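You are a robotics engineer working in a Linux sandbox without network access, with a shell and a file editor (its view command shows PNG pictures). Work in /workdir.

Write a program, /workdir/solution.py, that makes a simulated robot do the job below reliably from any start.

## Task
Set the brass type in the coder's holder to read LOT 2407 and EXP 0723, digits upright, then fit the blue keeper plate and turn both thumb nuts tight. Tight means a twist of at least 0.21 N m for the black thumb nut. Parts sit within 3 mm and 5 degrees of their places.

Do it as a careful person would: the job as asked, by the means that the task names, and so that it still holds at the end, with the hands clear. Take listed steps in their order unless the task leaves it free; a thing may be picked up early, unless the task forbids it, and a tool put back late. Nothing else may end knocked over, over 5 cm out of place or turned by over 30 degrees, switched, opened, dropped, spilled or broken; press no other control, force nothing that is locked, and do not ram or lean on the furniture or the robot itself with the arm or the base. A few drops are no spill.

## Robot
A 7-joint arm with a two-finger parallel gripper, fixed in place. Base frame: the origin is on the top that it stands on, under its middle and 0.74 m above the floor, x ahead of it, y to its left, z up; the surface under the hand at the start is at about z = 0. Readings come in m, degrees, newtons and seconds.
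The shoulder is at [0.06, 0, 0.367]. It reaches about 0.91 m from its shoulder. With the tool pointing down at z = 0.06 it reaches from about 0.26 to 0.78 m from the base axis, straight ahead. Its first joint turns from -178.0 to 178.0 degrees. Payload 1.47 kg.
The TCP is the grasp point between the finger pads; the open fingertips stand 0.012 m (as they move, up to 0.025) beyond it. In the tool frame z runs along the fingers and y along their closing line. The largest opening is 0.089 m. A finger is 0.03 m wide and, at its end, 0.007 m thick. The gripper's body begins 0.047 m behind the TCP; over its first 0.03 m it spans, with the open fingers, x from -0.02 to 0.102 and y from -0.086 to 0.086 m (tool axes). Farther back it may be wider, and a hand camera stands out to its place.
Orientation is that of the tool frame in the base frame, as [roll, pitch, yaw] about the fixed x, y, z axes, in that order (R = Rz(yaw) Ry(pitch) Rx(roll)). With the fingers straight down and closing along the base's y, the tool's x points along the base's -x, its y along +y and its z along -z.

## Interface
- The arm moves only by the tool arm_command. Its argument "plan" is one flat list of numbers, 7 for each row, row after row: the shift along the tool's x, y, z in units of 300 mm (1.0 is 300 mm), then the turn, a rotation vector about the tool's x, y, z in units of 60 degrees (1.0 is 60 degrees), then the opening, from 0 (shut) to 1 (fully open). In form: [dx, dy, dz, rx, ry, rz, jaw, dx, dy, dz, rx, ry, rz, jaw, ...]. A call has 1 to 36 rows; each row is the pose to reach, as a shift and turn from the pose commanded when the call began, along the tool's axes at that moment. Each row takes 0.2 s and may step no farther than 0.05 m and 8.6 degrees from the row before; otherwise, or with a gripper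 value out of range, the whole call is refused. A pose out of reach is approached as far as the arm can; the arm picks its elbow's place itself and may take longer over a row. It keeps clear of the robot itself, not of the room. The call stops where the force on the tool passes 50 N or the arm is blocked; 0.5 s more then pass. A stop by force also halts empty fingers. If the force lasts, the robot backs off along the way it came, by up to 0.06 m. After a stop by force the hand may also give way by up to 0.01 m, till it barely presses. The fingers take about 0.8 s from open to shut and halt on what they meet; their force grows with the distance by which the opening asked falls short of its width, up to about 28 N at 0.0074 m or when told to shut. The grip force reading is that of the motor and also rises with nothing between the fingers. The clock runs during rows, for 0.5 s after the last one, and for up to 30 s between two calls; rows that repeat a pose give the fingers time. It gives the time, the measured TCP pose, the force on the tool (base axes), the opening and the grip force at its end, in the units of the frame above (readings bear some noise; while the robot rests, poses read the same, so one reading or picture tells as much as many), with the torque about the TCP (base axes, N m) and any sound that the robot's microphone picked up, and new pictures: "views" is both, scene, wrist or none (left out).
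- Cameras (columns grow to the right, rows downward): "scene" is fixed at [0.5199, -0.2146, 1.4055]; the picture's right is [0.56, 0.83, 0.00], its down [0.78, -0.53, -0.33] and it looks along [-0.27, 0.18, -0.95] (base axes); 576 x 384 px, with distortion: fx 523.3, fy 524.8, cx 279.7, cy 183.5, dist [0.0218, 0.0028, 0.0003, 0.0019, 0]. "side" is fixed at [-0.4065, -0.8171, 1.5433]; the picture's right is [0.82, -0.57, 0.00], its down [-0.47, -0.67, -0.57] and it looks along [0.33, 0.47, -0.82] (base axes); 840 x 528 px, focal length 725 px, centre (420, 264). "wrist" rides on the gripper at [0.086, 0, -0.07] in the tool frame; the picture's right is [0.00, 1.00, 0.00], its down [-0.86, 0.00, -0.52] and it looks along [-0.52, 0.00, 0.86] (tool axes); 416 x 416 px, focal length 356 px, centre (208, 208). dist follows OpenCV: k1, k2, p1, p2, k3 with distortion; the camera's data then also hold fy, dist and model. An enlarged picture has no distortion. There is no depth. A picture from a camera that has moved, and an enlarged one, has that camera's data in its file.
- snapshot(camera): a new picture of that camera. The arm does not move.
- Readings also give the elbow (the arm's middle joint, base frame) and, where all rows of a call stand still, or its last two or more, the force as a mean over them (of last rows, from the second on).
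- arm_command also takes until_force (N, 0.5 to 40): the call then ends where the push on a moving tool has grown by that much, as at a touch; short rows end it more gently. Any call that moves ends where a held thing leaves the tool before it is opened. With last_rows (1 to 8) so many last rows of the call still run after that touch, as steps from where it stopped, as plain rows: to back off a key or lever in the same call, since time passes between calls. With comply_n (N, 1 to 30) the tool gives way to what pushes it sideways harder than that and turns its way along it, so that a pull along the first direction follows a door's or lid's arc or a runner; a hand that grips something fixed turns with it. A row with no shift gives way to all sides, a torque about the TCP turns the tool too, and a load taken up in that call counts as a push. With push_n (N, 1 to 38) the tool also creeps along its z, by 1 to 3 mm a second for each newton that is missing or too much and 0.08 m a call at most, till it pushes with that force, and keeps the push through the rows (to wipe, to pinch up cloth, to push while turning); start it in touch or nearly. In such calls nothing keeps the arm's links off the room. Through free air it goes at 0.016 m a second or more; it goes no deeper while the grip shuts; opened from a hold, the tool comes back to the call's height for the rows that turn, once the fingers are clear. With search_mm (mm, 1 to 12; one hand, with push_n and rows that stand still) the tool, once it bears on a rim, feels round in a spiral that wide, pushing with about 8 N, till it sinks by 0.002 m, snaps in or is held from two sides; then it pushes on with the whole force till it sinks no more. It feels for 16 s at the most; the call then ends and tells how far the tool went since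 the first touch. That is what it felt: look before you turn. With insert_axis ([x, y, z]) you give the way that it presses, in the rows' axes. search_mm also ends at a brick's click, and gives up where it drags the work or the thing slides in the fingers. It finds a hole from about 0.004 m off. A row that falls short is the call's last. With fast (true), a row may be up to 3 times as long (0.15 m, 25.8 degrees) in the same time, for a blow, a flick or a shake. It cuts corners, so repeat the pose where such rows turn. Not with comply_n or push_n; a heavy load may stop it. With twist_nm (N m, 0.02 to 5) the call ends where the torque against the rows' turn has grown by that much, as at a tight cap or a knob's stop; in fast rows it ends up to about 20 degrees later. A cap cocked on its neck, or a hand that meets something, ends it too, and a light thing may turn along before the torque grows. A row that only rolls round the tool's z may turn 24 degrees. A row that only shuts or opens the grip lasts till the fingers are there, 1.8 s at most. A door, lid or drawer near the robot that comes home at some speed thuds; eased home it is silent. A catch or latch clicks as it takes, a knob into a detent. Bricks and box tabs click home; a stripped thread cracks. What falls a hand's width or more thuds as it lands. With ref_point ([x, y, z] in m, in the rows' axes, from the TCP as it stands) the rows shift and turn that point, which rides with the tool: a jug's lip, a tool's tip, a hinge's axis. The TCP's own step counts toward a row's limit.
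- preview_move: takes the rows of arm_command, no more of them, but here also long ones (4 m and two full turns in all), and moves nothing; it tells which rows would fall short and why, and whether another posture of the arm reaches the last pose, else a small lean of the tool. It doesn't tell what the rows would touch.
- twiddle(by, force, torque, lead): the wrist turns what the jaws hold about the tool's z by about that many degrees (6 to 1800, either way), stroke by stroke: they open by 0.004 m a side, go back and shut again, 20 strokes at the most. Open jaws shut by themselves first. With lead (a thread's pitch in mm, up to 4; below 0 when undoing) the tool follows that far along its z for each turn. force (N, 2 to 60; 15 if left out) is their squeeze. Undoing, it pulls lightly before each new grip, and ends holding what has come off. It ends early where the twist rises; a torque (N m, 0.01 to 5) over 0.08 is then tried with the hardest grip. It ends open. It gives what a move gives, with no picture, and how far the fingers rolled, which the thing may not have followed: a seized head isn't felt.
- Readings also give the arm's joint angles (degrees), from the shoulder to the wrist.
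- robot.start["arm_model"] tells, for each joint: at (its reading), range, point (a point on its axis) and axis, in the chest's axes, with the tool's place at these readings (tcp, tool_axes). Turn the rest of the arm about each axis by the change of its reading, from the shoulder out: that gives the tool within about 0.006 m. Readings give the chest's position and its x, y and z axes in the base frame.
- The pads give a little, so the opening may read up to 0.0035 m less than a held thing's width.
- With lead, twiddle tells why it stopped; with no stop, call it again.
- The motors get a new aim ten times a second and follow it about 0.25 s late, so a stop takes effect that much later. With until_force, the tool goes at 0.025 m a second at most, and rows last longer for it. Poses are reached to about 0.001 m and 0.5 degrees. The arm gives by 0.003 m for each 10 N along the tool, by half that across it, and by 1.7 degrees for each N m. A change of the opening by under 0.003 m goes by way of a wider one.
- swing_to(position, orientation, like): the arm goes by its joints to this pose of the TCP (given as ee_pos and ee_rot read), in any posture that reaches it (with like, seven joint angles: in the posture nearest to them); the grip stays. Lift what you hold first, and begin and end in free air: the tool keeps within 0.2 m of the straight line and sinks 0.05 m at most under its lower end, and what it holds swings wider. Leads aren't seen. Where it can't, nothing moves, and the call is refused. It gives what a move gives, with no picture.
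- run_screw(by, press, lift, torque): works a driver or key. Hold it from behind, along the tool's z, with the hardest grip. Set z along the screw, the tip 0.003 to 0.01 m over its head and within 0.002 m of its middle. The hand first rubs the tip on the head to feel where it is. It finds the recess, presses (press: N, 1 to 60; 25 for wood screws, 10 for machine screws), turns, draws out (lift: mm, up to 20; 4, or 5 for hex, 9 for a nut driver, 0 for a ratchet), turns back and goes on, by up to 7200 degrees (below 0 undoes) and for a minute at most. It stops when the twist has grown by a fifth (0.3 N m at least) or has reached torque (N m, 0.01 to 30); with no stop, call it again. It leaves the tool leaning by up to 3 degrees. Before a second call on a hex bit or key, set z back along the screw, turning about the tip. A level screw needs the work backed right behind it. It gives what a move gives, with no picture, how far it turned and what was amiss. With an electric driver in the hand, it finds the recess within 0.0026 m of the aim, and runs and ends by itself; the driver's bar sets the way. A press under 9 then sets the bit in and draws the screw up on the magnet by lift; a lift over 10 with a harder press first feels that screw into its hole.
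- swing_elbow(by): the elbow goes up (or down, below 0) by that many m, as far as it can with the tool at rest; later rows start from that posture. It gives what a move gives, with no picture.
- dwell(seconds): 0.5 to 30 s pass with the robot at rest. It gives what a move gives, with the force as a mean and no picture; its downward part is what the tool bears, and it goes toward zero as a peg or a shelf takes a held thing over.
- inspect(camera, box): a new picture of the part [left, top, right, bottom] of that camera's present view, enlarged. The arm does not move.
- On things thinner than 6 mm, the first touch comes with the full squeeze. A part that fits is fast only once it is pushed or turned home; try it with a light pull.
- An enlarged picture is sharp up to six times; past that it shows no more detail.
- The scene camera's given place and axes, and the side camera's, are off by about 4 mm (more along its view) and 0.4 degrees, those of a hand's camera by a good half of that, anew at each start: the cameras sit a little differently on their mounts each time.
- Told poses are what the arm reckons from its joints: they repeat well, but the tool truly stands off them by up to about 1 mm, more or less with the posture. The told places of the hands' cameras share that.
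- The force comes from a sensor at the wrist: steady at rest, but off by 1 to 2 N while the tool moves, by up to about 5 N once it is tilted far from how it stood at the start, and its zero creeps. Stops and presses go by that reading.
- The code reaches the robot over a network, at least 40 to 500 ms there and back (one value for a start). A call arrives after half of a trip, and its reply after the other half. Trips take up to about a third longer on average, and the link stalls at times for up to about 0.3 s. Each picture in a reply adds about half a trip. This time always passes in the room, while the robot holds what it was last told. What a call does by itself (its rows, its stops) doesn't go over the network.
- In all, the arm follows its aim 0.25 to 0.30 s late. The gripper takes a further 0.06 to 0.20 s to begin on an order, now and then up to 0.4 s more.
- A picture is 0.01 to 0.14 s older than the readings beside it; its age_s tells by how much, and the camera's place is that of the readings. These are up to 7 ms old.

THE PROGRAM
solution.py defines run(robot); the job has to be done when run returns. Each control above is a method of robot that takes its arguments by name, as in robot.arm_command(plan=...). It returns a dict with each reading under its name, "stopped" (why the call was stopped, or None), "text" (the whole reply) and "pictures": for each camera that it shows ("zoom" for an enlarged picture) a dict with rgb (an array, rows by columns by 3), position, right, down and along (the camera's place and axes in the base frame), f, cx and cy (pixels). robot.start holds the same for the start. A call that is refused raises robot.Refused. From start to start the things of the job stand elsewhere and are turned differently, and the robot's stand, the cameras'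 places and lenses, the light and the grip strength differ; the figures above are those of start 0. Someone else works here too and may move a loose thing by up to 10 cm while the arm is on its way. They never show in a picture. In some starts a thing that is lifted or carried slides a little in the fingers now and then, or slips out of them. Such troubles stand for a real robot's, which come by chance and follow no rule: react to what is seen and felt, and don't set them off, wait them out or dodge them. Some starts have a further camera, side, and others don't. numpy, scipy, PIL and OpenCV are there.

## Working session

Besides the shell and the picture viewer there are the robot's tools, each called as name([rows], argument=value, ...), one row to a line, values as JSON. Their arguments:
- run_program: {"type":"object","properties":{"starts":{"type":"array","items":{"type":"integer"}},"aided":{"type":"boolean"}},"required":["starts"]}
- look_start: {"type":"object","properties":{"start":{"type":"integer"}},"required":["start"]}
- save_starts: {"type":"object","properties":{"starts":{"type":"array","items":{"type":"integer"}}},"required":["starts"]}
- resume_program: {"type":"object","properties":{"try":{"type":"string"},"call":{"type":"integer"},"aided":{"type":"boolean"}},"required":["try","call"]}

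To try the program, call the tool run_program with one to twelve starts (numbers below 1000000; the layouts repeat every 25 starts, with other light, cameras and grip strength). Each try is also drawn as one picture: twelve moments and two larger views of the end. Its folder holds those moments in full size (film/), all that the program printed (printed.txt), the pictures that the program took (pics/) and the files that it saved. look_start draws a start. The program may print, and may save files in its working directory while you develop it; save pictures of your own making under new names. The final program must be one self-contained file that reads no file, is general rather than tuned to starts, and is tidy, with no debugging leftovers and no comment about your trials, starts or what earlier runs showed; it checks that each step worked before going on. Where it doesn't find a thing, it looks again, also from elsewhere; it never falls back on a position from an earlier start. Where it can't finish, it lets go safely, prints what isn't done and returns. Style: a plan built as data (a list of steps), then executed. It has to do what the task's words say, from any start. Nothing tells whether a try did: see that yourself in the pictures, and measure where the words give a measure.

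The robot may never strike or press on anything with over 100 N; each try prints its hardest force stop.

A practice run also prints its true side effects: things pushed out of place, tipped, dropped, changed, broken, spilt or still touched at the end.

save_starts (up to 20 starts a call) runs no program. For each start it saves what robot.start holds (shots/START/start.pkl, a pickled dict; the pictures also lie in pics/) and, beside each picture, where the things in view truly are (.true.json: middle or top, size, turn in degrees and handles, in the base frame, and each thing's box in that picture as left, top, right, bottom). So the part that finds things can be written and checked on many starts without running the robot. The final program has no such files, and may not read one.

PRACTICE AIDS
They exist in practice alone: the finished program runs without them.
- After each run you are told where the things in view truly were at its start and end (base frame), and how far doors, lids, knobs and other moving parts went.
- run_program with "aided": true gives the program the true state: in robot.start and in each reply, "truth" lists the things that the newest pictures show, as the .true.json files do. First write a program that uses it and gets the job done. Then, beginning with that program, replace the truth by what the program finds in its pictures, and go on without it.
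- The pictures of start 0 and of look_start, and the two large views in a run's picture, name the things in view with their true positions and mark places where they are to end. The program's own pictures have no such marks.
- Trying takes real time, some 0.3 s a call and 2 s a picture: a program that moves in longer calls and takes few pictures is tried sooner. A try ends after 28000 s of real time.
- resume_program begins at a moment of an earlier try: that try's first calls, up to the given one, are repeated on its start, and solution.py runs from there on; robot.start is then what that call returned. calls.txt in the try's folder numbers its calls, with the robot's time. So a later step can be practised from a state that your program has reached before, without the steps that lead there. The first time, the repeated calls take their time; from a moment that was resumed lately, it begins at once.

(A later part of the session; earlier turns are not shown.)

run_program(starts=[6,8,16,14,2,4,7,9,10,11,15,17])

```text
start 6: the program ran to its end; ended at 1802 s after 1099 calls; force stops 0; side effects: none; picture: runs/032_start6/film.png
truly, at the start (base frame, m): brass number zero middle [0.224, 0.713, 0.018], turned 22.0 degrees; brass number zero middle [0.405, 0.6, 0.018], turned -117.0 degrees; brass number two middle [0.378, 0.201, 0.018], turned 69.0 degrees; brass number two middle [0.092, 0.582, 0.018], turned -92.0 degrees; brass number three middle [0.135, 0.316, 0.018], turned 60.0 degrees; brass number four middle [0.368, 0.266, 0.018], turned 157.0 degrees; brass number seven middle [0.422, 0.307, 0.018], turned -92.0 degrees; brass number seven middle [0.417, 0.381, 0.018], turned 29.0 degrees; blue keeper plate middle [0.312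, -0.082, 0.02], turned 152.0 degrees; black thumb nut middle [0.35, 0.073, 0.01], turned 60.0 degrees; black thumb nut middle [0.214, 0.032, 0.01], turned 69.0 degrees; brass number six middle [0.228, 0.466, 0.022], turned -90.0 degrees; brass number five middle [0.28, 0.466, 0.022], turned -95.0 degrees; brass number eight middle [0.228, 0.512, 0.022], turned -92.0 degrees; brass number one middle [0.332, 0.512, 0.022], turned -86.0 degrees; blue type tray middle [0.28, 0.535, 0.007], turned -90.0 degrees
truly, at the end (base frame, m): brass number zero middle [0.299, 0.241, 0.032], turned -90.0 degrees; brass number zero middle [0.251, 0.277, 0.032], turned -90.0 degrees; brass number two middle [0.251, 0.241, 0.032], turned -90.0 degrees; brass number two middle [0.299, 0.277, 0.032], turned -90.0 degrees; brass number three middle [0.251, 0.223, 0.032], turned -90.0 degrees; brass number four middle [0.299, 0.259, 0.032], turned -90.0 degrees; brass number seven middle [0.299, 0.223, 0.032], turned -89.0 degrees; brass number seven middle [0.251, 0.259, 0.032], turned -90.0 degrees; blue keeper plate middle [0.275, 0.249, 0.05], turned -90.0 degrees; black thumb nut middle [0.275, 0.322, 0.047], turned 172.0 degrees; black thumb nut middle [0.275, 0.178, 0.047], turned 78.0 degrees; leaflet middle [0.557, 0.291, 0.133], turned -87.0 degrees; brass number five middle [0.28, 0.466, 0.022], turned -95.0 degrees; brass number six middle [0.228, 0.466, 0.022], turned -90.0 degrees; brass number eight middle [0.228, 0.512, 0.022], turned -92.0 degrees; brass number one middle [0.332, 0.512, 0.022], turned -86.0 degrees
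Setback (set the 2 in place 1 of LOT): the type is not in the fingers
Setback (set the 4 in place 2 of LOT): the type is not in the fingers
Setback (set the 4 in place 2 of LOT): the type is not in the fingers
Setback (set the 0 in place 3 of LOT): the type is not in the fingers
Setback (tighten the right thumb nut): something is in the way of the right thumb nut
Setback (tighten the right thumb nut): the nut is not in the fingers
Setback (tighten the right thumb nut): the nut is not in the fingers
Done: the holder reads LOT 2407 and EXP 0723, the plate is on and both nuts are tight.
end; real 2075 cpu 280 pics 281

start 8: the program ran to its end; ended at 1663 s after 991 calls; force stops 0; side effects: none; picture: runs/032_start8/film.png
truly, at the start (base frame, m): brass number zero middle [0.214, 0.279, 0.018], turned 104.0 degrees; brass number zero middle [0.196, -0.061, 0.018], turned 110.0 degrees; brass number two middle [0.38, -0.172, 0.018], turned -128.0 degrees; brass number two middle [0.405, 0.192, 0.018], turned 119.0 degrees; brass number three middle [0.306, 0.001, 0.018], turned 101.0 degrees; brass number four middle [0.215, 0.185, 0.022], turned -56.0 degrees; brass number seven middle [0.486, 0.179, 0.018], turned -131.0 degrees; brass number seven middle [0.404, -0.075, 0.018], turned -20.0 degrees; blue keeper plate middle [0.298, -0.497, 0.02], turned 112.0 degrees; black thumb nut middle [0.368, -0.283, 0.01], turned 146.0 degrees; black thumb nut middle [0.167, -0.471, 0.01], turned 23.0 degrees
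truly, at the end (base frame, m): brass number zero middle [0.299, -0.159, 0.032], turned -90.0 degrees; brass number zero middle [0.251, -0.123, 0.032], turned -90.0 degrees; brass number two middle [0.299, -0.123, 0.032], turned -90.0 degrees; brass number two middle [0.251, -0.159, 0.032], turned -90.0 degrees; brass number three middle [0.251, -0.177, 0.032], turned -90.0 degrees; brass number four middle [0.299, -0.141, 0.032], turned -90.0 degrees; brass number seven middle [0.251, -0.141, 0.032], turned -90.0 degrees; brass number seven middle [0.299, -0.177, 0.032], turned -90.0 degrees; blue keeper plate middle [0.275, -0.15, 0.05], turned -90.0 degrees; black thumb nut middle [0.275, -0.222, 0.047], turned 88.0 degrees; black thumb nut middle [0.275, -0.078, 0.047], turned 35.0 degrees; leaflet middle [0.542, -0.2, 0.133], turned -87.0 degrees; brass number five middle [0.28, 0.066, 0.022], turned -95.0 degrees; brass number six middle [0.228, 0.066, 0.022], turned -90.0 degrees; brass number eight middle [0.228, 0.112, 0.022], turned -92.0 degrees; brass number one middle [0.332, 0.112, 0.022], turned -86.0 degrees
Setback (set the 4 in place 2 of LOT): the type is not in the fingers
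Setback (set the 0 in place 3 of LOT): the type is not in the fingers
Setback (set the 7 in place 2 of EXP): the type is not in the fingers
Setback (fit the keeper plate): the plate is not in the fingers
Setback (tighten the left thumb nut): the nut is not in the fingers
Setback (tighten the left thumb nut): the nut is not in the fingers
Done: the holder reads LOT 2407 and EXP 0723, the plate is on and both nuts are tight.
end; real 1750 cpu 194 pics 219

start 16: the program ran to its end; ended at 1756 s after 1057 calls; force stops 0; side effects: none; picture: runs/032_start16/film.png
truly, at the start (base frame, m): brass number zero middle [0.22, 0.135, 0.01], turned -125.0 degrees; brass number zero middle [0.195, 0.182, 0.018], turned 28.0 degrees; brass number two middle [0.647, -0.14, 0.018], turned -52.0 degrees; brass number two middle [0.4, 0.006, 0.022], turned -13.0 degrees; brass number three middle [0.435, 0.143, 0.018], turned -39.0 degrees; brass number four middle [0.529, -0.015, 0.018], turned 50.0 degrees; brass number seven middle [0.325, 0.24, 0.018], turned 16.0 degrees; brass number seven middle [0.488, -0.035, 0.018], turned -30.0 degrees; blue keeper plate middle [0.734, -0.418, 0.02], turned -32.0 degrees; black thumb nut middle [0.454, -0.309, 0.01], turned 169.0 degrees; black thumb nut middle [0.382, -0.331, 0.01], turned 32.0 degrees; brass number six middle [0.327, -0.075, 0.022], turned -45.0 degrees; brass number five middle [0.363, -0.038, 0.022], turned -50.0 degrees; brass number eight middle [0.294, -0.042, 0.022], turned -47.0 degrees; brass number one middle [0.368, 0.031, 0.022], turned -41.0 degrees; blue type tray middle [0.315, 0.011, 0.007], turned -45.0 degrees
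truly, at the end (base frame, m): brass number zero middle [0.477, -0.192, 0.032], turned -45.0 degrees; brass number zero middle [0.536, -0.184, 0.032], turned -45.0 degrees; brass number two middle [0.502, -0.218, 0.032], turned -45.0 degrees; brass number two middle [0.511, -0.159, 0.032], turned -45.0 degrees; brass number three middle [0.515, -0.23, 0.032], turned -45.0 degrees; brass number four middle [0.524, -0.171, 0.032], turned -45.0 degrees; brass number seven middle [0.489, -0.205, 0.032], turned -45.0 degrees; brass number seven middle [0.549, -0.197, 0.032], turned -45.0 degrees; blue keeper plate middle [0.513, -0.195, 0.05], turned 135.0 degrees; black thumb nut middle [0.564, -0.245, 0.047], turned 40.0 degrees; black thumb nut middle [0.462, -0.143, 0.047], turned -80.0 degrees; leaflet middle [0.679, 0.043, 0.133], turned -48.0 degrees; brass number five middle [0.363, -0.038, 0.022], turned -50.0 degrees; brass number six middle [0.327, -0.075, 0.022], turned -45.0 degrees; brass number eight middle [0.294, -0.042, 0.022], turned -47.0 degrees; brass number one middle [0.368, 0.031, 0.022], turned -41.0 degrees
Setback (find the holder and the parts): the pockets do not show where they should
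Setback (make room to take the 2 in place 1 of LOT): the type is not in the fingers
Setback (set the 2 in place 1 of LOT): the type is not in the fingers
Setback (set the 4 in place 2 of LOT): the type is not in the fingers
Setback (set the 0 in place 1 of EXP): the type is not in the fingers
Setback (fit the keeper plate): the plate is not in the fingers
Setback (tighten the left thumb nut): the nut is not in the fingers
Setback (tighten the left thumb nut): the nut is not in the fingers
Done: the holder reads LOT 2407 and EXP 0723, the plate is on and both nuts are tight.
end; real 2082 cpu 288 pics 255

start 14: the program ran to its end; ended at 2043 s after 1056 calls; force stops 0; side effects: none; picture: runs/032_start14/film.png
truly, at the start (base frame, m): brass number zero middle [0.241, 0.335, 0.018], turned -150.0 degrees; brass number zero middle [0.339, 0.223, 0.018], turned -48.0 degrees; brass number two middle [0.477, 0.093, 0.018], turned -156.0 degrees; brass number two middle [0.155, 0.448, 0.018], turned 108.0 degrees; brass number three middle [0.376, 0.192, 0.018], turned 30.0 degrees; brass number four middle [0.352, 0.163, 0.018], turned -48.0 degrees; brass number seven middle [0.257, 0.19, 0.018], turned -1.0 degrees; brass number seven middle [0.237, 0.42, 0.018], turned -172.0 degrees; blue keeper plate middle [0.627, -0.176, 0.02], turned -131.0 degrees; black thumb nut middle [0.522, -0.044, 0.01], turned 99.0 degrees; black thumb nut middle [0.368, -0.117, 0.01], turned -20.0 degrees; leaflet middle [0.532, 0.25, 0.133], turned -43.0 degrees; brass number five middle [0.187, 0.209, 0.022], turned -50.0 degrees; brass number six middle [0.15, 0.173, 0.022], turned -45.0 degrees; brass number one middle [0.191, 0.279, 0.022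], turned -41.0 degrees
truly, at the end (base frame, m): brass number zero middle [0.3, 0.055, 0.032], turned -45.0 degrees; brass number zero middle [0.359, 0.064, 0.032], turned -45.0 degrees; brass number two middle [0.325, 0.029, 0.032], turned -45.0 degrees; brass number two middle [0.334, 0.089, 0.032], turned -45.0 degrees; brass number three middle [0.338, 0.017, 0.032], turned -45.0 degrees; brass number four middle [0.346, 0.076, 0.032], turned -45.0 degrees; brass number seven middle [0.372, 0.051, 0.032], turned -45.0 degrees; brass number seven middle [0.313, 0.042, 0.032], turned -45.0 degrees; blue keeper plate middle [0.335, 0.053, 0.05], turned 135.0 degrees; black thumb nut middle [0.387, 0.002, 0.047], turned 124.0 degrees; black thumb nut middle [0.285, 0.104, 0.047], turned 51.0 degrees; leaflet middle [0.532, 0.25, 0.133], turned -43.0 degrees; brass number five middle [0.187, 0.209, 0.022], turned -50.0 degrees; brass number six middle [0.15, 0.173, 0.022], turned -45.0 degrees; brass number eight middle [0.117, 0.205, 0.022], turned -47.0 degrees; brass number one middle [0.191, 0.279, 0.022], turned -41.0 degrees
Setback (set the 2 in place 1 of LOT): the type is not in the fingers
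Setback (set the 0 in place 1 of EXP): the type is not in the fingers
Setback (set the 0 in place 1 of EXP): the held thing slipped out of the fingers
Setback (set the 7 in place 2 of EXP): the type is not in the fingers
Setback (fit the keeper plate): the plate is not in the fingers
Setback (tighten the right thumb nut): something is in the way of the right thumb nut
Setback (tighten the right thumb nut): the nut is not in the fingers
Setback (tighten the right thumb nut): the nut is not in the fingers
Setback (tighten the right thumb nut): something is in the way of the right thumb nut
Setback (tighten the right thumb nut): the nut is not in the fingers
Done: the holder reads LOT 2407 and EXP 0723, the plate is on and both nuts are tight.
end; real 2058 cpu 255 pics 251

start 2: the program ran to its end; ended at 2448 s after 1401 calls; force stops 0; side effects: cd nut0 on the floor; picture: runs/032_start2/film.png
truly, at the start (base frame, m): brass number zero middle [0.668, -0.354, 0.018], turned -23.0 degrees; brass number zero middle [0.606, -0.332, 0.018], turned 95.0 degrees; brass number two middle [0.364, -0.178, 0.018], turned 89.0 degrees; brass number two middle [0.741, -0.35, 0.018], turned 127.0 degrees; brass number three middle [0.522, -0.209, 0.022], turned -163.0 degrees; brass number four middle [0.246, -0.431, 0.018], turned 38.0 degrees; brass number seven middle [0.801, -0.157, 0.018], turned 78.0 degrees; brass number seven middle [0.358, -0.399, 0.018], turned 139.0 degrees; blue keeper plate middle [0.009, -0.258, 0.02], turned -141.0 degrees; black thumb nut middle [0.202, -0.135, 0.01], turned -33.0 degrees; black thumb nut middle [0.25, -0.371, 0.01], turned 22.0 degrees; leaflet middle [0.293, -0.561, 0.133], turned -179.0 degrees
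truly, at the end (base frame, m): brass number zero middle [0.341, -0.299, 0.032], turned -180.0 degrees; brass number zero middle [0.377, -0.251, 0.032], turned 180.0 degrees; brass number two middle [0.341, -0.251, 0.032], turned -180.0 degrees; brass number two middle [0.377, -0.299, 0.032], turned -180.0 degrees; brass number three middle [0.323, -0.251, 0.032], turned 180.0 degrees; brass number four middle [0.359, -0.299, 0.032], turned 180.0 degrees; brass number seven middle [0.359, -0.251, 0.032], turned -180.0 degrees; brass number seven middle [0.323, -0.299, 0.032], turned -180.0 degrees; blue keeper plate middle [0.35, -0.275, 0.05], turned 0.0 degrees; black thumb nut middle [0.553, -0.679, -0.725], turned -64.0 degrees; black thumb nut middle [0.422, -0.275, 0.047], turned -123.0 degrees
Setback (set the 2 in place 1 of LOT): the type is not in the fingers
Setback (set the 0 in place 3 of LOT): the type is not in the fingers
Setback (set the 7 in place 2 of EXP): the held thing slipped out of the fingers
Setback (set the 7 in place 2 of EXP): the type is not in the fingers
Setback (fit the keeper plate): the plate is not in the fingers
Setback (fit the keeper plate): the held thing slipped out of the fingers
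Setback (fit the keeper plate): the held thing slipped out of the fingers
Setback (tighten the left thumb nut): the nut is not in the fingers
Setback (tighten the left thumb nut): the nut is not in the fingers
Setback (tighten the right thumb nut): no loose nut  was found
Setback (tighten the right thumb nut): no loose nut  was found
Setback (tighten the right thumb nut): no loose nut  was found
Setback (tighten the right thumb nut): no loose nut  was found
Setback (tighten the right thumb nut): no loose nut  was found
Setback (tighten the right thumb nut): no loose nut  was found
Setback (tighten the right thumb nut): no loose nut  was found
Setback (tighten the right thumb nut): no loose nut  was found
Setback (tighten the right thumb nut): no loose nut  was found
Setback (tighten the right thumb nut): no loose nut  was found
Setback (tighten the right thumb nut): no loose nut  was found
Setback (tighten the right thumb nut): no loose nut  was found
Not done: tighten the right thumb nut; take the hand clear
end; real 2486 cpu 239 pics 504

start 4: the program ran to its end; ended at 1381 s after 814 calls; force stops 0; side effects: none; picture: runs/032_start4/film.png
truly, at the start (base frame, m): brass number zero middle [0.421, 0.022, 0.018], turned 21.0 degrees; brass number zero middle [0.235, 0.231, 0.022], turned -93.0 degrees; brass number two middle [0.123, 0.312, 0.018], turned -16.0 degrees; brass number two middle [0.336, 0.138, 0.022], turned -98.0 degrees; brass number three middle [0.31, 0.424, 0.018], turned 10.0 degrees; brass number four middle [0.377, 0.027, 0.018], turned -46.0 degrees; brass number seven middle [0.394, 0.412, 0.018], turned 30.0 degrees; brass number seven middle [0.408, 0.14, 0.018], turned 41.0 degrees; blue keeper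 plate middle [0.222, -0.412, 0.02], turned 29.0 degrees; black thumb nut middle [0.097, -0.287, 0.01], turned 29.0 degrees; black thumb nut middle [0.381, -0.159, 0.01], turned -20.0 degrees; leaflet middle [0.547, 0.085, 0.133], turned -90.0 degrees; brass number one middle [0.335, 0.194, 0.022], turned -84.0 degrees; brass number five middle [0.284, 0.146, 0.022], turned -93.0 degrees; brass number six middle [0.232, 0.145, 0.022], turned -88.0 degrees; blue type tray middle [0.282, 0.215, 0.007], turned -88.0 degrees
truly, at the end (base frame, m): brass number zero middle [0.299, -0.059, 0.032], turned -90.0 degrees; brass number zero middle [0.251, -0.023, 0.032], turned -90.0 degrees; brass number two middle [0.299, -0.023, 0.032], turned -90.0 degrees; brass number two middle [0.251, -0.059, 0.032], turned -90.0 degrees; brass number three middle [0.251, -0.077, 0.032], turned -90.0 degrees; brass number four middle [0.299, -0.041, 0.032], turned -91.0 degrees; brass number seven middle [0.251, -0.041, 0.032], turned -91.0 degrees; brass number seven middle [0.299, -0.077, 0.032], turned -90.0 degrees; blue keeper plate middle [0.276, -0.051, 0.05], turned 90.0 degrees; black thumb nut middle [0.275, -0.122, 0.047], turned -81.0 degrees; black thumb nut middle [0.275, 0.022, 0.047], turned 165.0 degrees; brass number five middle [0.284, 0.146, 0.022], turned -93.0 degrees; brass number six middle [0.232, 0.145, 0.022], turned -88.0 degrees; leaflet middle [0.547, 0.085, 0.133], turned -90.0 degrees; brass number eight middle [0.231, 0.191, 0.022], turned -90.0 degrees; brass number one middle [0.335, 0.194, 0.022], turned -84.0 degrees
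Setback (set the 2 in place 1 of LOT): the type is not in the fingers
Setback (set the 2 in place 1 of LOT): the type is not in the fingers
Setback (set the 2 in place 1 of LOT): the type is not in the fingers
Setback (fit the keeper plate): the plate is not in the fingers
Setback (tighten the left thumb nut): the nut is not in the fingers
Setback (tighten the left thumb nut): the nut is not in the fingers
Done: the holder reads LOT 2407 and EXP 0723, the plate is on and both nuts are tight.
end; real 1414 cpu 118 pics 178

start 7: the program ran to its end; ended at 2267 s after 1457 calls; force stops 0; side effects: cd nut0 on the floor; picture: runs/032_start7/film.png
truly, at the start (base frame, m): brass number zero middle [0.77, 0.102, 0.018], turned -107.0 degrees; brass number zero middle [0.685, 0.186, 0.018], turned 16.0 degrees; brass number two middle [0.683, 0.133, 0.018], turned -61.0 degrees; brass number two middle [0.826, 0.147, 0.018], turned 144.0 degrees; brass number three middle [0.612, 0.281, 0.022], turned -24.0 degrees; brass number four middle [0.52, -0.061, 0.018], turned 112.0 degrees; brass number seven middle [0.617, 0.379, 0.022], turned -93.0 degrees; brass number seven middle [0.758, 0.371, 0.018], turned -93.0 degrees; blue keeper plate middle [0.186, -0.297, 0.02], turned -68.0 degrees; black thumb nut middle [0.218, -0.025, 0.01], turned 124.0 degrees; black thumb nut middle [0.358, 0.101, 0.01], turned -50.0 degrees; leaflet middle [0.631, -0.146, 0.133], turned -138.0 degrees
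truly, at the end (base frame, m): brass number zero middle [0.444, 0.089, 0.032], turned -135.0 degrees; brass number zero middle [0.452, 0.03, 0.032], turned -135.0 degrees; brass number two middle [0.478, 0.055, 0.032], turned -135.0 degrees; brass number two middle [0.419, 0.063, 0.032], turned -135.0 degrees; brass number three middle [0.406, 0.051, 0.032], turned -135.0 degrees; brass number four middle [0.465, 0.042, 0.032], turned -135.0 degrees; brass number seven middle [0.44, 0.017, 0.032], turned -136.0 degrees; brass number seven middle [0.431, 0.076, 0.032], turned -135.0 degrees; blue keeper plate middle [0.442, 0.053, 0.05], turned 45.0 degrees; black thumb nut middle [-0.266, -0.444, -0.725], turned 72.0 degrees; black thumb nut middle [0.493, 0.104, 0.047], turned -51.0 degrees
Setback (set the 0 in place 3 of LOT): the type is not in the fingers
Setback (set the 0 in place 3 of LOT): the type is not in the fingers
Setback (set the 0 in place 3 of LOT): the type is not in the fingers
Setback (fit the keeper plate): the plate is not in the fingers
Setback (tighten the left thumb nut): the nut is not in the fingers
Setback (tighten the left thumb nut): the nut is not in the fingers
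Setback (tighten the right thumb nut): no loose nut  was found
Setback (tighten the right thumb nut): no loose nut  was found
Setback (tighten the right thumb nut): no loose nut  was found
Setback (tighten the right thumb nut): no loose nut  was found
Setback (tighten the right thumb nut): no loose nut  was found
Setback (tighten the right thumb nut): no loose nut  was found
Setback (tighten the right thumb nut): no loose nut  was found
Setback (tighten the right thumb nut): no loose nut  was found
Setback (tighten the right thumb nut): no loose nut  was found
Setback (tighten the right thumb nut): no loose nut  was found
Setback (tighten the right thumb nut): no loose nut  was found
Setback (tighten the right thumb nut): no loose nut  was found
Not done: tighten the right thumb nut; take the hand clear
end; real 2485 cpu 301 pics 527

start 9: the program ran to its end; ended at 1760 s after 1085 calls; force stops 0; side effects: none; picture: runs/032_start9/film.png
truly, at the start (base frame, m): brass number zero middle [0.647, 0.172, 0.022], turned -65.0 degrees; brass number zero middle [0.563, -0.017, 0.018], turned -121.0 degrees; brass number two middle [0.658, 0.448, 0.018], turned -125.0 degrees; brass number two middle [0.603, 0.177, 0.022], turned 84.0 degrees; brass number three middle [0.477, 0.236, 0.018], turned -94.0 degrees; brass number four middle [0.852, 0.255, 0.018], turned 36.0 degrees; brass number seven middle [0.648, 0.093, 0.018], turned -153.0 degrees; brass number seven middle [0.574, 0.053, 0.018], turned 151.0 degrees; blue keeper plate middle [0.326, -0.274, 0.02], turned 16.0 degrees; black thumb nut middle [0.172, -0.007, 0.01], turned -106.0 degrees; black thumb nut middle [0.257, -0.123, 0.01], turned -60.0 degrees; leaflet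 middle [0.658, -0.123, 0.133], turned -138.0 degrees
truly, at the end (base frame, m): brass number zero middle [0.444, 0.089, 0.032], turned -135.0 degrees; brass number zero middle [0.453, 0.029, 0.032], turned -135.0 degrees; brass number two middle [0.419, 0.064, 0.032], turned -135.0 degrees; brass number two middle [0.478, 0.055, 0.032], turned -135.0 degrees; brass number three middle [0.406, 0.051, 0.032], turned -135.0 degrees; brass number four middle [0.465, 0.042, 0.032], turned -135.0 degrees; brass number seven middle [0.44, 0.017, 0.032], turned -135.0 degrees; brass number seven middle [0.431, 0.076, 0.032], turned -135.0 degrees; blue keeper plate middle [0.443, 0.053, 0.05], turned -135.0 degrees; black thumb nut middle [0.391, 0.002, 0.047], turned 132.0 degrees; black thumb nut middle [0.493, 0.104, 0.047], turned 130.0 degrees; leaflet middle [0.658, -0.123, 0.133], turned -138.0 degrees; brass number five middle [0.593, 0.221, 0.022], turned -140.0 degrees; brass number six middle [0.556, 0.257, 0.022], turned -135.0 degrees; brass number one middle [0.662, 0.216, 0.022], turned -131.0 degrees; brass number eight middle [0.588, 0.29, 0.022], turned -137.0 degrees
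Setback (set the 2 in place 1 of LOT): the type is not in the fingers
Setback (set the 2 in place 1 of LOT): the held thing slipped out of the fingers
Setback (set the 4 in place 2 of LOT): the type is not in the fingers
Setback (set the 7 in place 4 of LOT): the type is not in the fingers
Setback (fit the keeper plate): the plate is not in the fingers
Setback (tighten the left thumb nut): the nut is not in the fingers
Setback (tighten the left thumb nut): the nut is not in the fingers
Setback (tighten the left thumb nut): the nut is not in the fingers
Done: the holder reads LOT 2407 and EXP 0723, the plate is on and both nuts are tight.
end; real 2019 cpu 269 pics 269

start 10: the program ran to its end; ended at 2139 s after 1197 calls; force stops 0; side effects: cd nut1 on the floor; picture: runs/032_start10/film.png
truly, at the start (base frame, m): brass number zero middle [0.258, 0.275, 0.018], turned 155.0 degrees; brass number zero middle [0.49, 0.042, 0.018], turned 161.0 degrees; brass number two middle [0.378, 0.187, 0.018], turned -75.0 degrees; brass number two middle [0.03, 0.273, 0.018], turned -163.0 degrees; brass number three middle [0.462, 0.109, 0.018], turned -140.0 degrees; brass number four middle [0.245, 0.37, 0.018], turned -55.0 degrees; brass number seven middle [0.326, 0.248, 0.018], turned 157.0 degrees; brass number seven middle [0.304, 0.353, 0.018], turned 158.0 degrees; blue keeper plate middle [0.675, -0.13, 0.02], turned -175.0 degrees; black thumb nut middle [0.324, -0.166, 0.01], turned -148.0 degrees; black thumb nut middle [0.469, -0.312, 0.01], turned -153.0 degrees; leaflet middle [0.553, 0.22, 0.133], turned -43.0 degrees; brass number five middle [0.239, 0.154, 0.022], turned -44.0 degrees; brass number six middle [0.206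, 0.114, 0.022], turned -39.0 degrees; brass number one middle [0.237, 0.223, 0.022], turned -35.0 degrees; brass number eight middle [0.171, 0.143, 0.022], turned -41.0 degrees
truly, at the end (base frame, m): brass number zero middle [0.395, 0.028, 0.032], turned -45.0 degrees; brass number zero middle [0.335, 0.02, 0.032], turned -45.0 degrees; brass number two middle [0.369, 0.054, 0.032], turned -45.0 degrees; brass number two middle [0.36, -0.006, 0.032], turned -45.0 degrees; brass number three middle [0.373, -0.018, 0.032], turned -46.0 degrees; brass number four middle [0.382, 0.041, 0.032], turned -45.0 degrees; brass number seven middle [0.348, 0.007, 0.032], turned -44.0 degrees; brass number seven middle [0.407, 0.016, 0.032], turned -45.0 degrees; blue keeper plate middle [0.372, 0.018, 0.05], turned 135.0 degrees; black thumb nut middle [0.32, 0.069, 0.047], turned 25.0 degrees; black thumb nut middle [1.085, -2.454, -0.725], turned 111.0 degrees
Setback (make room to take the 2 in place 1 of LOT): the type is not quite where it was
Setback (set the 0 in place 3 of LOT): the type is not in the fingers
Setback (set the 7 in place 4 of LOT): the type is not in the fingers
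Setback (set the 7 in place 4 of LOT): the type is not in the fingers
Setback (fit the keeper plate): the plate is not in the fingers
Setback (tighten the right thumb nut): the nut is not in the fingers
Setback (tighten the right thumb nut): no loose nut  was found
Setback (tighten the right thumb nut): no loose nut  was found
Setback (tighten the right thumb nut): no loose nut  was found
Setback (tighten the right thumb nut): no loose nut  was found
Setback (tighten the right thumb nut): no loose nut  was found
Setback (tighten the right thumb nut): no loose nut  was found
Setback (tighten the right thumb nut): no loose nut  was found
Setback (tighten the right thumb nut): no loose nut  was found
Setback (tighten the right thumb nut): no loose nut  was found
Setback (tighten the right thumb nut): no loose nut  was found
Setback (tighten the right thumb nut): no loose nut  was found
Not done: tighten the right thumb nut; take the hand clear
end; real 2133 cpu 203 pics 440

start 11: the program ran to its end; ended at 2810 s after 1488 calls; force stops 1, the hardest at 50 N; side effects: none; picture: runs/032_start11/film.png
truly, at the start (base frame, m): brass number zero middle [0.163, 0.358, 0.018], turned 87.0 degrees; brass number zero middle [0.418, 0.149, 0.018], turned -86.0 degrees; brass number two middle [0.404, 0.029, 0.018], turned 40.0 degrees; brass number two middle [0.169, 0.086, 0.018], turned -146.0 degrees; brass number three middle [0.402, 0.067, 0.018], turned -3.0 degrees; brass number four middle [0.398, 0.284, 0.018], turned 49.0 degrees; brass number seven middle [0.443, 0.346, 0.018], turned 126.0 degrees; brass number seven middle [0.407, 0.223, 0.018], turned 100.0 degrees; blue keeper plate middle [0.428, -0.332, 0.02], turned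 117.0 degrees; black thumb nut middle [0.282, -0.242, 0.01], turned 90.0 degrees; black thumb nut middle [0.117, -0.348, 0.01], turned -1.0 degrees; leaflet middle [0.553, 0.027, 0.133], turned -93.0 degrees
truly, at the end (base frame, m): brass number zero middle [0.299, -0.059, 0.032], turned -90.0 degrees; brass number zero middle [0.251, -0.023, 0.032], turned -90.0 degrees; brass number two middle [0.251, -0.059, 0.032], turned -90.0 degrees; brass number two middle [0.299, -0.023, 0.032], turned -90.0 degrees; brass number three middle [0.251, -0.077, 0.032], turned -90.0 degrees; brass number four middle [0.299, -0.041, 0.032], turned -90.0 degrees; brass number seven middle [0.251, -0.041, 0.032], turned -90.0 degrees; brass number seven middle [0.299, -0.077, 0.032], turned -90.0 degrees; blue keeper plate middle [0.275, -0.051, 0.05], turned 90.0 degrees; black thumb nut middle [0.275, -0.122, 0.047], turned 95.0 degrees; black thumb nut middle [0.275, 0.022, 0.047], turned 98.0 degrees; leaflet middle [0.553, 0.027, 0.133], turned -93.0 degrees; brass number five middle [0.28, 0.166, 0.022], turned -95.0 degrees; brass number six middle [0.228, 0.166, 0.022], turned -90.0 degrees; brass number eight middle [0.228, 0.212, 0.022], turned -91.0 degrees; brass number one middle [0.335, 0.213, 0.022], turned -86.0 degrees
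Setback (set the 2 in place 1 of LOT): the type is not in the fingers
Setback (set the 0 in place 3 of LOT): the type is not in the fingers
Setback (set the 0 in place 1 of EXP): the type is not in the fingers
Setback (tighten the left thumb nut): the nut is not in the fingers
Setback (tighten the left thumb nut): the nut is not in the fingers
Setback (tighten the right thumb nut): no loose nut  was found
Setback (tighten the right thumb nut): no loose nut  was found
Setback (tighten the right thumb nut): no loose nut  was found
Done: the holder reads LOT 2407 and EXP 0723, the plate is on and both nuts are tight.
end; real 3220 cpu 565 pics 461

start 15: the program ran to its end; ended at 2030 s after 1440 calls; force stops 0; side effects: none; picture: runs/032_start15/film.png
truly, at the start (base frame, m): brass number zero middle [0.147, 0.46, 0.018], turned 117.0 degrees; brass number zero middle [0.486, 0.346, 0.018], turned -173.0 degrees; brass number two middle [0.53, 0.343, 0.018], turned 123.0 degrees; brass number two middle [0.353, 0.298, 0.018], turned 28.0 degrees; brass number three middle [0.44, 0.34, 0.018], turned 98.0 degrees; brass number four middle [0.032, 0.251, 0.018], turned 76.0 degrees; brass number seven middle [0.301, 0.254, 0.018], turned -83.0 degrees; brass number seven middle [0.299, 0.111, 0.022], turned 21.0 degrees; blue keeper plate middle [0.792, 0.301, 0.02], turned 117.0 degrees; black thumb nut middle [0.668, 0.315, 0.01], turned -158.0 degrees; black thumb nut middle [0.722, 0.104, 0.01], turned 97.0 degrees; brass number one middle [0.273, 0.151, 0.022], turned 22.0 degrees; brass number five middle [0.333, 0.115, 0.022], turned 13.0 degrees; blue type tray middle [0.267, 0.094, 0.007], turned 18.0 degrees; brass number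 eight middle [0.305, 0.052, 0.022], turned 17.0 degrees; brass number six middle [0.349, 0.066, 0.022], turned 18.0 degrees
truly, at the end (base frame, m): brass number zero middle [0.509, 0.249, 0.032], turned 0.0 degrees; brass number zero middle [0.473, 0.201, 0.032], turned 0.0 degrees; brass number two middle [0.509, 0.201, 0.032], turned 0.0 degrees; brass number two middle [0.473, 0.249, 0.032], turned 0.0 degrees; brass number three middle [0.527, 0.201, 0.032], turned 0.0 degrees; brass number four middle [0.491, 0.249, 0.032], turned 0.0 degrees; brass number seven middle [0.527, 0.249, 0.032], turned 0.0 degrees; brass number seven middle [0.491, 0.201, 0.032], turned 0.0 degrees; blue keeper plate middle [0.501, 0.225, 0.05], turned 180.0 degrees; black thumb nut middle [0.607, 0.367, 0.01], turned -103.0 degrees; black thumb nut middle [0.638, 0.35, 0.015], turned 120.0 degrees
Setback (set the 2 in place 1 of LOT): the type is not in the fingers
Setback (set the 2 in place 1 of LOT): the type is not in the fingers
Setback (set the 4 in place 2 of LOT): the type is not in the fingers
Setback (set the 4 in place 2 of LOT): the type is not in the fingers
Setback (set the 7 in place 4 of LOT): the held thing slipped out of the fingers
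Setback (set the 0 in place 1 of EXP): the type is out of the hand's reach
Setback (set the 0 in place 1 of EXP): the held thing slipped out of the fingers
Setback (set the 2 in place 3 of EXP): the held thing slipped out of the fingers
Setback (fit the keeper plate): there is no clear way for the arm
Setback (fit the keeper plate): the held thing slipped out of the fingers
Setback (tighten the left thumb nut): the nut is not in the fingers
Setback (tighten the left thumb nut): the nut is not in the fingers
Setback (tighten the left thumb nut): no loose nut  was found
Setback (tighten the left thumb nut): no loose nut  was found
Setback (tighten the left thumb nut): no loose nut  was found
Setback (tighten the left thumb nut): no loose nut  was found
Setback (tighten the left thumb nut): no loose nut  was found
Setback (tighten the left thumb nut): no loose nut  was found
Setback (tighten the left thumb nut): no loose nut  was found
Setback (tighten the left thumb nut): no loose nut  was found
Setback (tighten the left thumb nut): no loose nut  was found
Setback (tighten the left thumb nut): no loose nut  was found
Not done: tighten the left thumb nut; tighten the right thumb nut; take the hand clear
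end; real 2535 cpu 476 pics 611

start 17: the program ran to its end; ended at 1542 s after 935 calls; force stops 0; side effects: none; picture: runs/032_start17/film.png
truly, at the start (base frame, m): brass number zero middle [0.414, 0.236, 0.018], turned -1.0 degrees; brass number zero middle [0.292, 0.613, 0.018], turned 137.0 degrees; brass number two middle [0.367, 0.148, 0.018], turned 71.0 degrees; brass number two middle [0.176, 0.342, 0.018], turned 117.0 degrees; brass number three middle [0.191, 0.448, 0.022], turned 61.0 degrees; brass number four middle [0.326, 0.435, 0.018], turned -101.0 degrees; brass number seven middle [0.373, 0.667, 0.018], turned 143.0 degrees; brass number seven middle [0.313, 0.555, 0.018], turned -33.0 degrees; blue keeper plate middle [0.352, -0.14, 0.02], turned 15.0 degrees; black thumb nut middle [0.35, 0.105, 0.011], turned -95.0 degrees; black thumb nut middle [0.289, 0.034, 0.01], turned -147.0 degrees; leaflet middle [0.553, 0.265, 0.133], turned -85.0 degrees
truly, at the end (base frame, m): brass number zero middle [0.299, 0.241, 0.032], turned -90.0 degrees; brass number zero middle [0.251, 0.277, 0.032], turned -90.0 degrees; brass number two middle [0.251, 0.241, 0.032], turned -90.0 degrees; brass number two middle [0.299, 0.277, 0.032], turned -90.0 degrees; brass number three middle [0.251, 0.223, 0.032], turned -91.0 degrees; brass number four middle [0.299, 0.259, 0.032], turned -90.0 degrees; brass number seven middle [0.299, 0.223, 0.032], turned -90.0 degrees; brass number seven middle [0.251, 0.259, 0.032], turned -90.0 degrees; blue keeper plate middle [0.276, 0.249, 0.05], turned -90.0 degrees; black thumb nut middle [0.275, 0.322, 0.047], turned -134.0 degrees; black thumb nut middle [0.275, 0.178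, 0.047], turned -146.0 degrees; leaflet middle [0.553, 0.265, 0.133], turned -85.0 degrees; brass number five middle [0.133, 0.484, 0.022], turned -111.0 degrees; brass number one middle [0.196, 0.514, 0.022], turned -102.0 degrees; brass number six middle [0.083, 0.499, 0.022], turned -106.0 degrees; blue type tray middle [0.153, 0.551, 0.007], turned -106.0 degrees
Setback (make room to take the 7 in place 4 of LOT): the held thing slipped out of the fingers
Setback (set the 7 in place 4 of LOT): the type is not in the fingers
Setback (set the 7 in place 4 of LOT): the type is not in the fingers
Setback (set the 7 in place 4 of LOT): the type is not in the fingers
Setback (fit the keeper plate): the plate is not in the fingers
Setback (tighten the right thumb nut): the nut is not in the fingers
Setback (tighten the right thumb nut): the nut is not in the fingers
Done: the holder reads LOT 2407 and EXP 0723, the plate is on and both nuts are tight.
end; real 1754 cpu 172 pics 222
```

```bash
cd /workdir && grep -n "" runs/032_start15/trace.txt | sed -n '/== fit the keeper/,$p' | cut -c1-260 | head -70
```

```text
172:1153s #752 == fit the keeper plate
173:1162s #757 confirm plate None None [-0.4 -4.6  0.6] r[ 0.3 -0.2 -0.7]
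174:1170s #762 took plate None True (160, 'aside', 'awk', np.int64(0)) w 0.0481 q5 31
175:1170s #762 >> Setback (fit the keeper plate): there is no clear way for the arm
176:1170s #763 RAISED swing_to was refused: it found no way there; nothing moved swing_to [ 32.  71. -22.  50.  31.  44. 162.] [784.2 294.3 111.9] y-153.4 l160.3 [ 35.  28. -29.  58. -14.  93.  17.] [652.6  59.  502.8]
177:1170s #764 RAISED swing_to was refused: it found no way there; nothing moved swing_to [ 32.  71. -22.  50.  31.  44. 162.] [784.2 294.3 111.9] y-153.4 l160.3 [ 34.  50. -26.  54.   9.  68.  90.] [750.7 211.9 308.8]
178:1195s #779 review [133.9 418.4  18. ] [('p', None, 0)]
179:1199s #783 confirm plate None None [-0.8  0.5 -0.5] r[ 0.3  0.2 -0.2]
180:1207s #788 RAISED the held thing slipped out of the fingers arm_command [ 78.  15.   2. 138.  -1.  27. -69.] [133.  418.2 117.1] y150.0 l179.7 0 0.0
181:1207s #788 >> Setback (fit the keeper plate): the held thing slipped out of the fingers
182:1213s #794 review [133.1 418.   18. ] [('p', None, 0)]
183:1218s #798 confirm plate None None [-0.5  0.8 -0.3] r[-0.   0.1 -0.1]
184:1227s #806 took plate None True (180, '', 'awk', np.int64(0)) w 0.0119 q5 -2
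185:1232s #809   measure plate None [ 2.9 -0.2 -4.4] r[-0.4 -1.5  0.2] pic 259
186:1238s #812   pressed [ 0.4  0.3 -0.2] r[-0.   0.2 -0. ] F [-1.1, 0.3, 1.1] [-0.16, 0.02, 0.02] q5 3
187:1242s #816   measure plate None [0.1 0.4 0.1] r[-0.4 -0.8 -0.1] pic 260
188:1242s #816 == tighten the left thumb nut
189:1250s #822 confirm nut None None [ 0.1 -0.7 -0. ] r[ 0. -0. -0.]
190:1258s #828 took nut None True (180, '', 'awk', np.int64(0)) w 0.0292 q5 -1
191:1260s #829 CALL arm_command   ['ed as far as the arm can: row 3 (row 3: the arm is stretched; short by 0.002 m and 5.0 degrees)'] F [-1.0, 0.7, 0.0] [-0.12, -0.19, 0.01] w 0.0292 None [668.6 312.5 106.6] y160.5 l167.9 [  24   82    5   21    3   87 -136]
192:1263s #831 DROPPED nut None [668.5 312.6 106.4]
193:1263s #831 >> Setback (tighten the left thumb nut): the nut is not in the fingers
194:1290s #847 study nut [607.7 366.8  18. ] [('n', None, array([607.5, 366.7,  12. ]), [0.0, 0.0, -1.0])] pic 271
195:1290s #847 review [661.9 314.3  18. ] [('n', None, 180)]
196:1310s #851 confirm nut None None [-1.8 -0.7 -0.3] r[ 0. -0. -0.]
197:1318s #856 took nut None True (180, '', 'awk', np.int64(0)) w 0.03 q5 -2
198:1320s #858 CALL arm_command   ['heard: thud'] F [-0.8, 0.8, 0.5] [-0.14, -0.12, -0.04] w 0.0381 None [721.  102.8 112.7] y40.2 l160.0 [ -2  46  11  95   7  23 -41]
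199:1322s #859 DROPPED nut None [721.  102.8 112.7]
200:1322s #859 >> Setback (tighten the left thumb nut): the nut is not in the fingers
201:1325s #864 review [730.  109.4  18. ] []
202:1333s #868 confirm nut None None [ 0.1 -0.5  0. ] r[ 0. -0.  8.]
203:1333s #868 took nut None False (40, 'aside', 'awk', np.int64(0)) w 0.0424 q5 45
204:1338s #871 confirm nut None GONE
205:1338s #871 took nut None False (40, 'aside', 'awk', np.int64(0)) w 0.0424 q5 38
206:1342s #876 review [608.  366.7  18. ] []
207:1347s #881 review [608.  366.7  18. ] []
208:1354s #887 review [608.  366.7  18. ] []
209:1362s #892 review [608.  366.7  18. ] []
210:1412s #932 study nut [607.3 365.5  18. ] [] pic 318
211:1422s #939 study nut [1152.9  538.1   18. ] [] pic 323
212:1431s #945 >> Setback (tighten the left thumb nut): no loose nut  was found
213:1474s #989 study nut [1153.  538.   18.] [] pic 352
214:1497s #1000 study nut [605.6 366.4  18. ] [] pic 359
215:1506s #1003 >> Setback (tighten the left thumb nut): no loose nut  was found
216:1546s #1042 study nut [610.5 367.1  18. ] [] pic 382
217:1555s #1049 study nut [1152.7  533.7   18. ] [] pic 387
218:1565s #1055 >> Setback (tighten the left thumb nut): no loose nut  was found
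219:1627s #1107 study nut [608.3 368.1  18. ] [] pic 420
220:1635s #1109 swing off by 8 [ 88.  -9.  -7.  84.  -7. 102. 133.] [ 80.  -9.   0.  84.  -5. 102. 132.]
221:1636s #1111 >> Setback (tighten the left thumb nut): no loose nut  was found
222:1685s #1153 study nut [603.2 367.3  18. ] [] pic 445
223:1697s #1161 study nut [1156.3  537.3   18. ] [] pic 450
224:1706s #1167 >> Setback (tighten the left thumb nut): no loose nut  was found
225:1748s #1210 study nut [1150.9  535.5   18. ] [] pic 478
226:1764s #1218 study nut [608.4 367.   18. ] [] pic 483
227:1770s #1221 >> Setback (tighten the left thumb nut): no loose nut  was found
228:1818s #1262 study nut [607.7 368.5  18. ] [] pic 507
229:1832s #1270 study nut [1151.   534.7   18. ] [] pic 512
230:1841s #1276 >> Setback (tighten the left thumb nut): no loose nut  was found
231:1883s #1320 study nut [1150.6  534.1   18. ] [] pic 541
232:1898s #1328 study nut [608.7 366.5  18. ] [] pic 546
233:1905s #1331 >> Setback (tighten the left thumb nut): no loose nut  was found
234:1945s #1370 study nut [607.6 366.4  18. ] [] pic 569
235:1954s #1377 study nut [1153.2  535.2   18. ] [] pic 574
236:1963s #1383 >> Setback (tighten the left thumb nut): no loose nut  was found
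237:2007s #1427 study nut [1151.4  536.6   18. ] [] pic 603
238:2024s #1436 study nut [607.3 366.2  18. ] [] pic 609
239:2030s #1440 >> Setback (tighten the left thumb nut): no loose nut  was found
240:2030s #1440 >> Not done: tighten the left thumb nut; tighten the right thumb nut; take the hand clear
241:2030s #1440 >> end; real 2535 cpu 476 pics 611
```

```bash
cd /workdir && grep -n "" runs/032_start11/trace.txt | sed -n '/== tighten the left/,$p' | grep -v stroke | cut -c1-260 | head -80; grep -n "CALL" runs/032_start11/trace.txt | cut -c1-250
```

```text
141:945s #593 == tighten the left thumb nut
142:952s #597 confirm nut None None [ 0.2 -0.   0.1] r[ 0.  0. -0.]
143:961s #603 took nut None True (180, '', 'awk', np.int64(0)) w 0.0296 q5 0
144:965s #606 DROPPED nut None [ 282.6 -242.2  113. ]
145:965s #606 >> Setback (tighten the left thumb nut): the nut is not in the fingers
146:983s #617 study nut [ 298.9 -204.1   18. ] [] pic 187
147:983s #617 review [ 299.3 -238.5   18. ] []
148:993s #621 confirm nut None None [ 0.7 -0.5 -0. ] r[ 0. -0.  0.]
149:1001s #626 took nut None True (180, '', 'awk', np.int64(0)) w 0.0299 q5 2
150:1005s #629 DROPPED nut None [ 116.6 -347.9  112.3]
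151:1005s #629 >> Setback (tighten the left thumb nut): the nut is not in the fingers
152:1014s #636 swing off by 9 [ -72.    5.   20.  146.   20.   46. -148.] [ -63.    5.   11.  146.   21.   46. -148.]
153:1024s #641 study nut [ 299.4 -205.9   18. ] [] pic 196
154:1048s #649 study nut [ 150.4 -343.5   18. ] [('n', None, array([ 150.8, -344.3,   11.8]), [-0.71, 0.0, 0.71])] pic 199
155:1048s #649 review [ 134.  -345.7   18. ] [('n', None, 45)]
156:1069s #653 confirm nut None None [0.2 0.8 0.2] r[ 2.8  0.  -2.8]
157:1082s #663 took nut None True (140, 'aside', 'awk', np.int64(0)) w 0.0296 q5 -22
158:1098s #677 review [ 151.8 -343.    18. ] [('n', None, 0)]
159:1112s #682 confirm nut None None [-0.2  0.6  0. ] r[ 0. -0.  0.]
160:1120s #688 took nut None True (180, '', 'awk', np.int64(0)) w 0.0293 q5 1
161:1123s #689 swing off by 10 [-73.  16.  46. 154.  68.  -8. -53.] [-74.  16.  45. 156.  58.  -8. -43.]
162:1123s #690 RAISED swing_to was refused: it found no way there; nothing moved swing_to [-74.  16.  45. 156.  58.  -8. -43.] [ 364.6 -219.6  101.5] y-47.8 l162.1 [ -72.   24.   93.  155.  135.  -35. -130.] [274.9  21.5 139.6]
163:1127s #693   measure nut None [0.4 0.2 0.5] r[0.3 0.1 0. ] pic 209
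164:1132s #695   pressed [-0.3  0.3  7.3] r[ 0.  -0.1  0.1] F [-0.5, 0.5, 1.1] [-0.04, -0.11, 0.02] q5 112
166:1141s #699   measure nut None [-0.2  0.3 -0.5] r[-0.2  0.7 -0. ] pic 210
185:1359s #799   wrench 0.35 zero 0.01 [0.09, -0.15, 0.36] 27.9
186:1362s #802   measure nut None [ 0.1 -0.   0.4] r[0.1 0.4 0. ] pic 211
187:1362s #802 == tighten the right thumb nut
188:1384s #815 swing off by 12 [-44.  -4.  20. 121.  11.  81.   9.] [-32.  -4.   8. 121.  10.  81.  10.]
189:1398s #821 study nut [ 297.9 -192.8   18. ] [] pic 219
190:1426s #833 study nut [ 300.6 -204.1   18. ] [] pic 225
191:1443s #839 swing off by 8 [ -71.    4.   20.  147.   21.   45. -148.] [ -62.    4.   12.  147.   21.   46. -148.]
192:1453s #844 study nut [ 300.4 -199.1   18. ] [] pic 230
193:1480s #855 study nut [ 299.5 -203.    18. ] [] pic 235
194:1485s #856 swing off by 9 [-65.   4.   2. 114.  -2.  72.  84.] [-55.   4.  -7. 114.  -1.  72.  83.]
195:1509s #867 study nut [ 298.3 -204.3   18. ] [] pic 241
196:1530s #875 swing off by 8 [ -71.    4.   20.  147.   21.   45. -148.] [ -63.    4.   12.  147.   21.   46. -148.]
197:1540s #880 study nut [ 300.5 -198.9   18. ] [] pic 248
198:1547s #884 study nut [ 416.1 -696.7   18. ] [] pic 249
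199:1569s #894 swing off by 28 [-27.  -1.  17.  97.  13.  89.  -7.] [  1.  -1. -11.  97.  13.  89.  -7.]
200:1582s #900 study nut [ 300.9 -195.1   18. ] [] pic 257
201:1586s #901 swing off by 15 [ -8.  -1.   9. 122.   4.  61.  71.] [-23.  -2.  24. 122.   4.  61.  70.]
202:1613s #921 swing off by 11 [-49.  -3.  10. 119.  10.  75.  11.] [-37.  -3.  -1. 119.   9.  75.  11.]
203:1627s #927 study nut [ 299.6 -203.4   18. ] [] pic 270
204:1640s #932 swing off by 11 [-65.  -3.  11. 119.  10.  75.  11.] [-54.  -3.   1. 119.  10.  75.  11.]
205:1654s #938 study nut [ 300.9 -198.1   18. ] [] pic 275
206:1661s #941 >> Setback (tighten the right thumb nut): no loose nut  was found
207:1682s #951 study nut [ 304.5 -205.3   18. ] [] pic 281
208:1700s #957 swing off by 10 [ -71.    4.   20.  146.   20.   46. -148.] [ -62.    4.   10.  147.   21.   46. -148.]
209:1709s #962 study nut [ 299.7 -204.4   18. ] [] pic 286
210:1737s #974 study nut [ 300.5 -203.8   18. ] [] pic 292
211:1750s #979 swing off by 10 [-45.  -4.  21. 121.  10.  81.   9.] [-35.  -4.  11. 121.  10.  81.  10.]
212:1764s #985 study nut [ 299.4 -194.4   18. ] [] pic 297
213:1788s #1002 swing off by 12 [-26.   3.  10.  98.   9.  94.  28.] [-14.   3.  -2.  98.  10.  94.  28.]
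214:1791s #1003 swing off by 8 [ -57.   -8.   21.  132.   23.   61. -112.] [ -49.   -8.   13.  131.   22.   61. -111.]
215:1793s #1004 swing off by 10 [ -70.    3.   20.  148.   22.   45. -148.] [ -60.    3.   10.  148.   22.   46. -148.]
216:1802s #1009 study nut [ 298.6 -192.5   18. ] [] pic 308
217:1818s #1017 study nut [129.8  79.4  18. ] [] pic 312
218:1847s #1030 study nut [ 299.3 -199.7   18. ] [] pic 319
219:1855s #1034 study nut [ 415.6 -698.7   18. ] [] pic 320
220:1886s #1047 study nut [ 298.  -203.9   18. ] [] pic 327
221:1893s #1051 study nut [ 313.3 -699.7   18. ] [] pic 328
222:1909s #1058 swing off by 12 [-64.  -3.  10. 119.  10.  75.  11.] [-52.  -3.  -1. 119.  10.  75.  11.]
223:1922s #1064 study nut [ 299.7 -197.9   18. ] [] pic 334
224:1936s #1069 swing off by 16 [-51.  -3.  12. 119.  10.  75.  11.] [-34.  -3.  -4. 119.   9.  75.  12.]
225:1950s #1075 study nut [ 300.  -204.1   18. ] [] pic 339
226:1962s #1084 >> Setback (tighten the right thumb nut): no loose nut  was found
227:1976s #1094 swing off by 12 [-44.  -4.  20. 121.  10.  81.   9.] [-32.  -4.   8. 121.   9.  81.  10.]
228:1990s #1100 study nut [ 299.3 -195.4   18. ] [] pic 351
229:2005s #1106 swing off by 12 [-59.  -3.  19. 120.  10.  81.  10.] [-47.  -3.   7. 120.   9.  81.  10.]
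230:2018s #1112 study nut [ 303.  -202.5   18. ] [] pic 357
231:2037s #1119 swing off by 10 [ -71.    5.   20.  146.   20.   46. -147.] [ -61.    4.   10.  146.   21.   46. -148.]
232:2046s #1124 study nut [ 301.1 -205.7   18. ] [] pic 363
233:2073s #1135 study nut [ 298.9 -203.6   18. ] [] pic 368
234:2077s #1136 swing off by 10 [-64.   4.   1. 114.  -2.  72.  84.] [-54.   4.  -9. 114.  -2.  72.  83.]
235:2102s #1147 study nut [ 298.3 -205.7   18. ] [] pic 374
236:2121s #1154 swing off by 10 [ -71.    4.   20.  147.   21.   45. -148.] [ -61.    4.   10.  147.   22.   46. -148.]
237:2130s #1159 study nut [ 299.3 -199.8   18. ] [] pic 380
238:2146s #1167 study nut [129.   94.6  18. ] [] pic 384
239:2155s #1172 swing off by 10 [-21.   2.   2.  81.   6. 111. 103.] [-11.   2.  -8.  81.   6. 111. 103.]
32:235s #145 CALL arm_command search  [] F [-3.0, 1.0, 10.5] [0.03, 0.04, 0.06] w 0.0139 None [299.5 -14.5  59.7] y89.2 l178.8 [ -2   8  -9 172 -29   0 -71]
55:375s #229 CALL arm_command search stopped in row 2: it sank and bears again, or is held from t [] F [0.1, 2.0, 0.1] [0.02, 0.0, -0.02] w 0.0139 None [299.1 -67.5  59.3] y-89.3 l179.1 [-20   9   6 171   9   0  66]
108:827s #496 CALL arm_command  stopped in row 8: the arm was blocked (forearm on something  [] F [0.5, 3.1, -0.1] [-0.18, 0.08, -0.33] w 0.0139 None [501.7 372.9  45. ] y29.9 l109.4 [ 67  75 -19 117  23 -72  23]
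268:2551s #1360 CALL arm_command  stopped in row 4: the force on the tool passed its limit at  [] F [-1.0, 0.2, 2.7] [0.18, -0.2, 0.02] w 0.0287 None [ 275.9 -123.    77.6] y-49.7 l179.1 [-32   2   2 173  -1   4  21]
```

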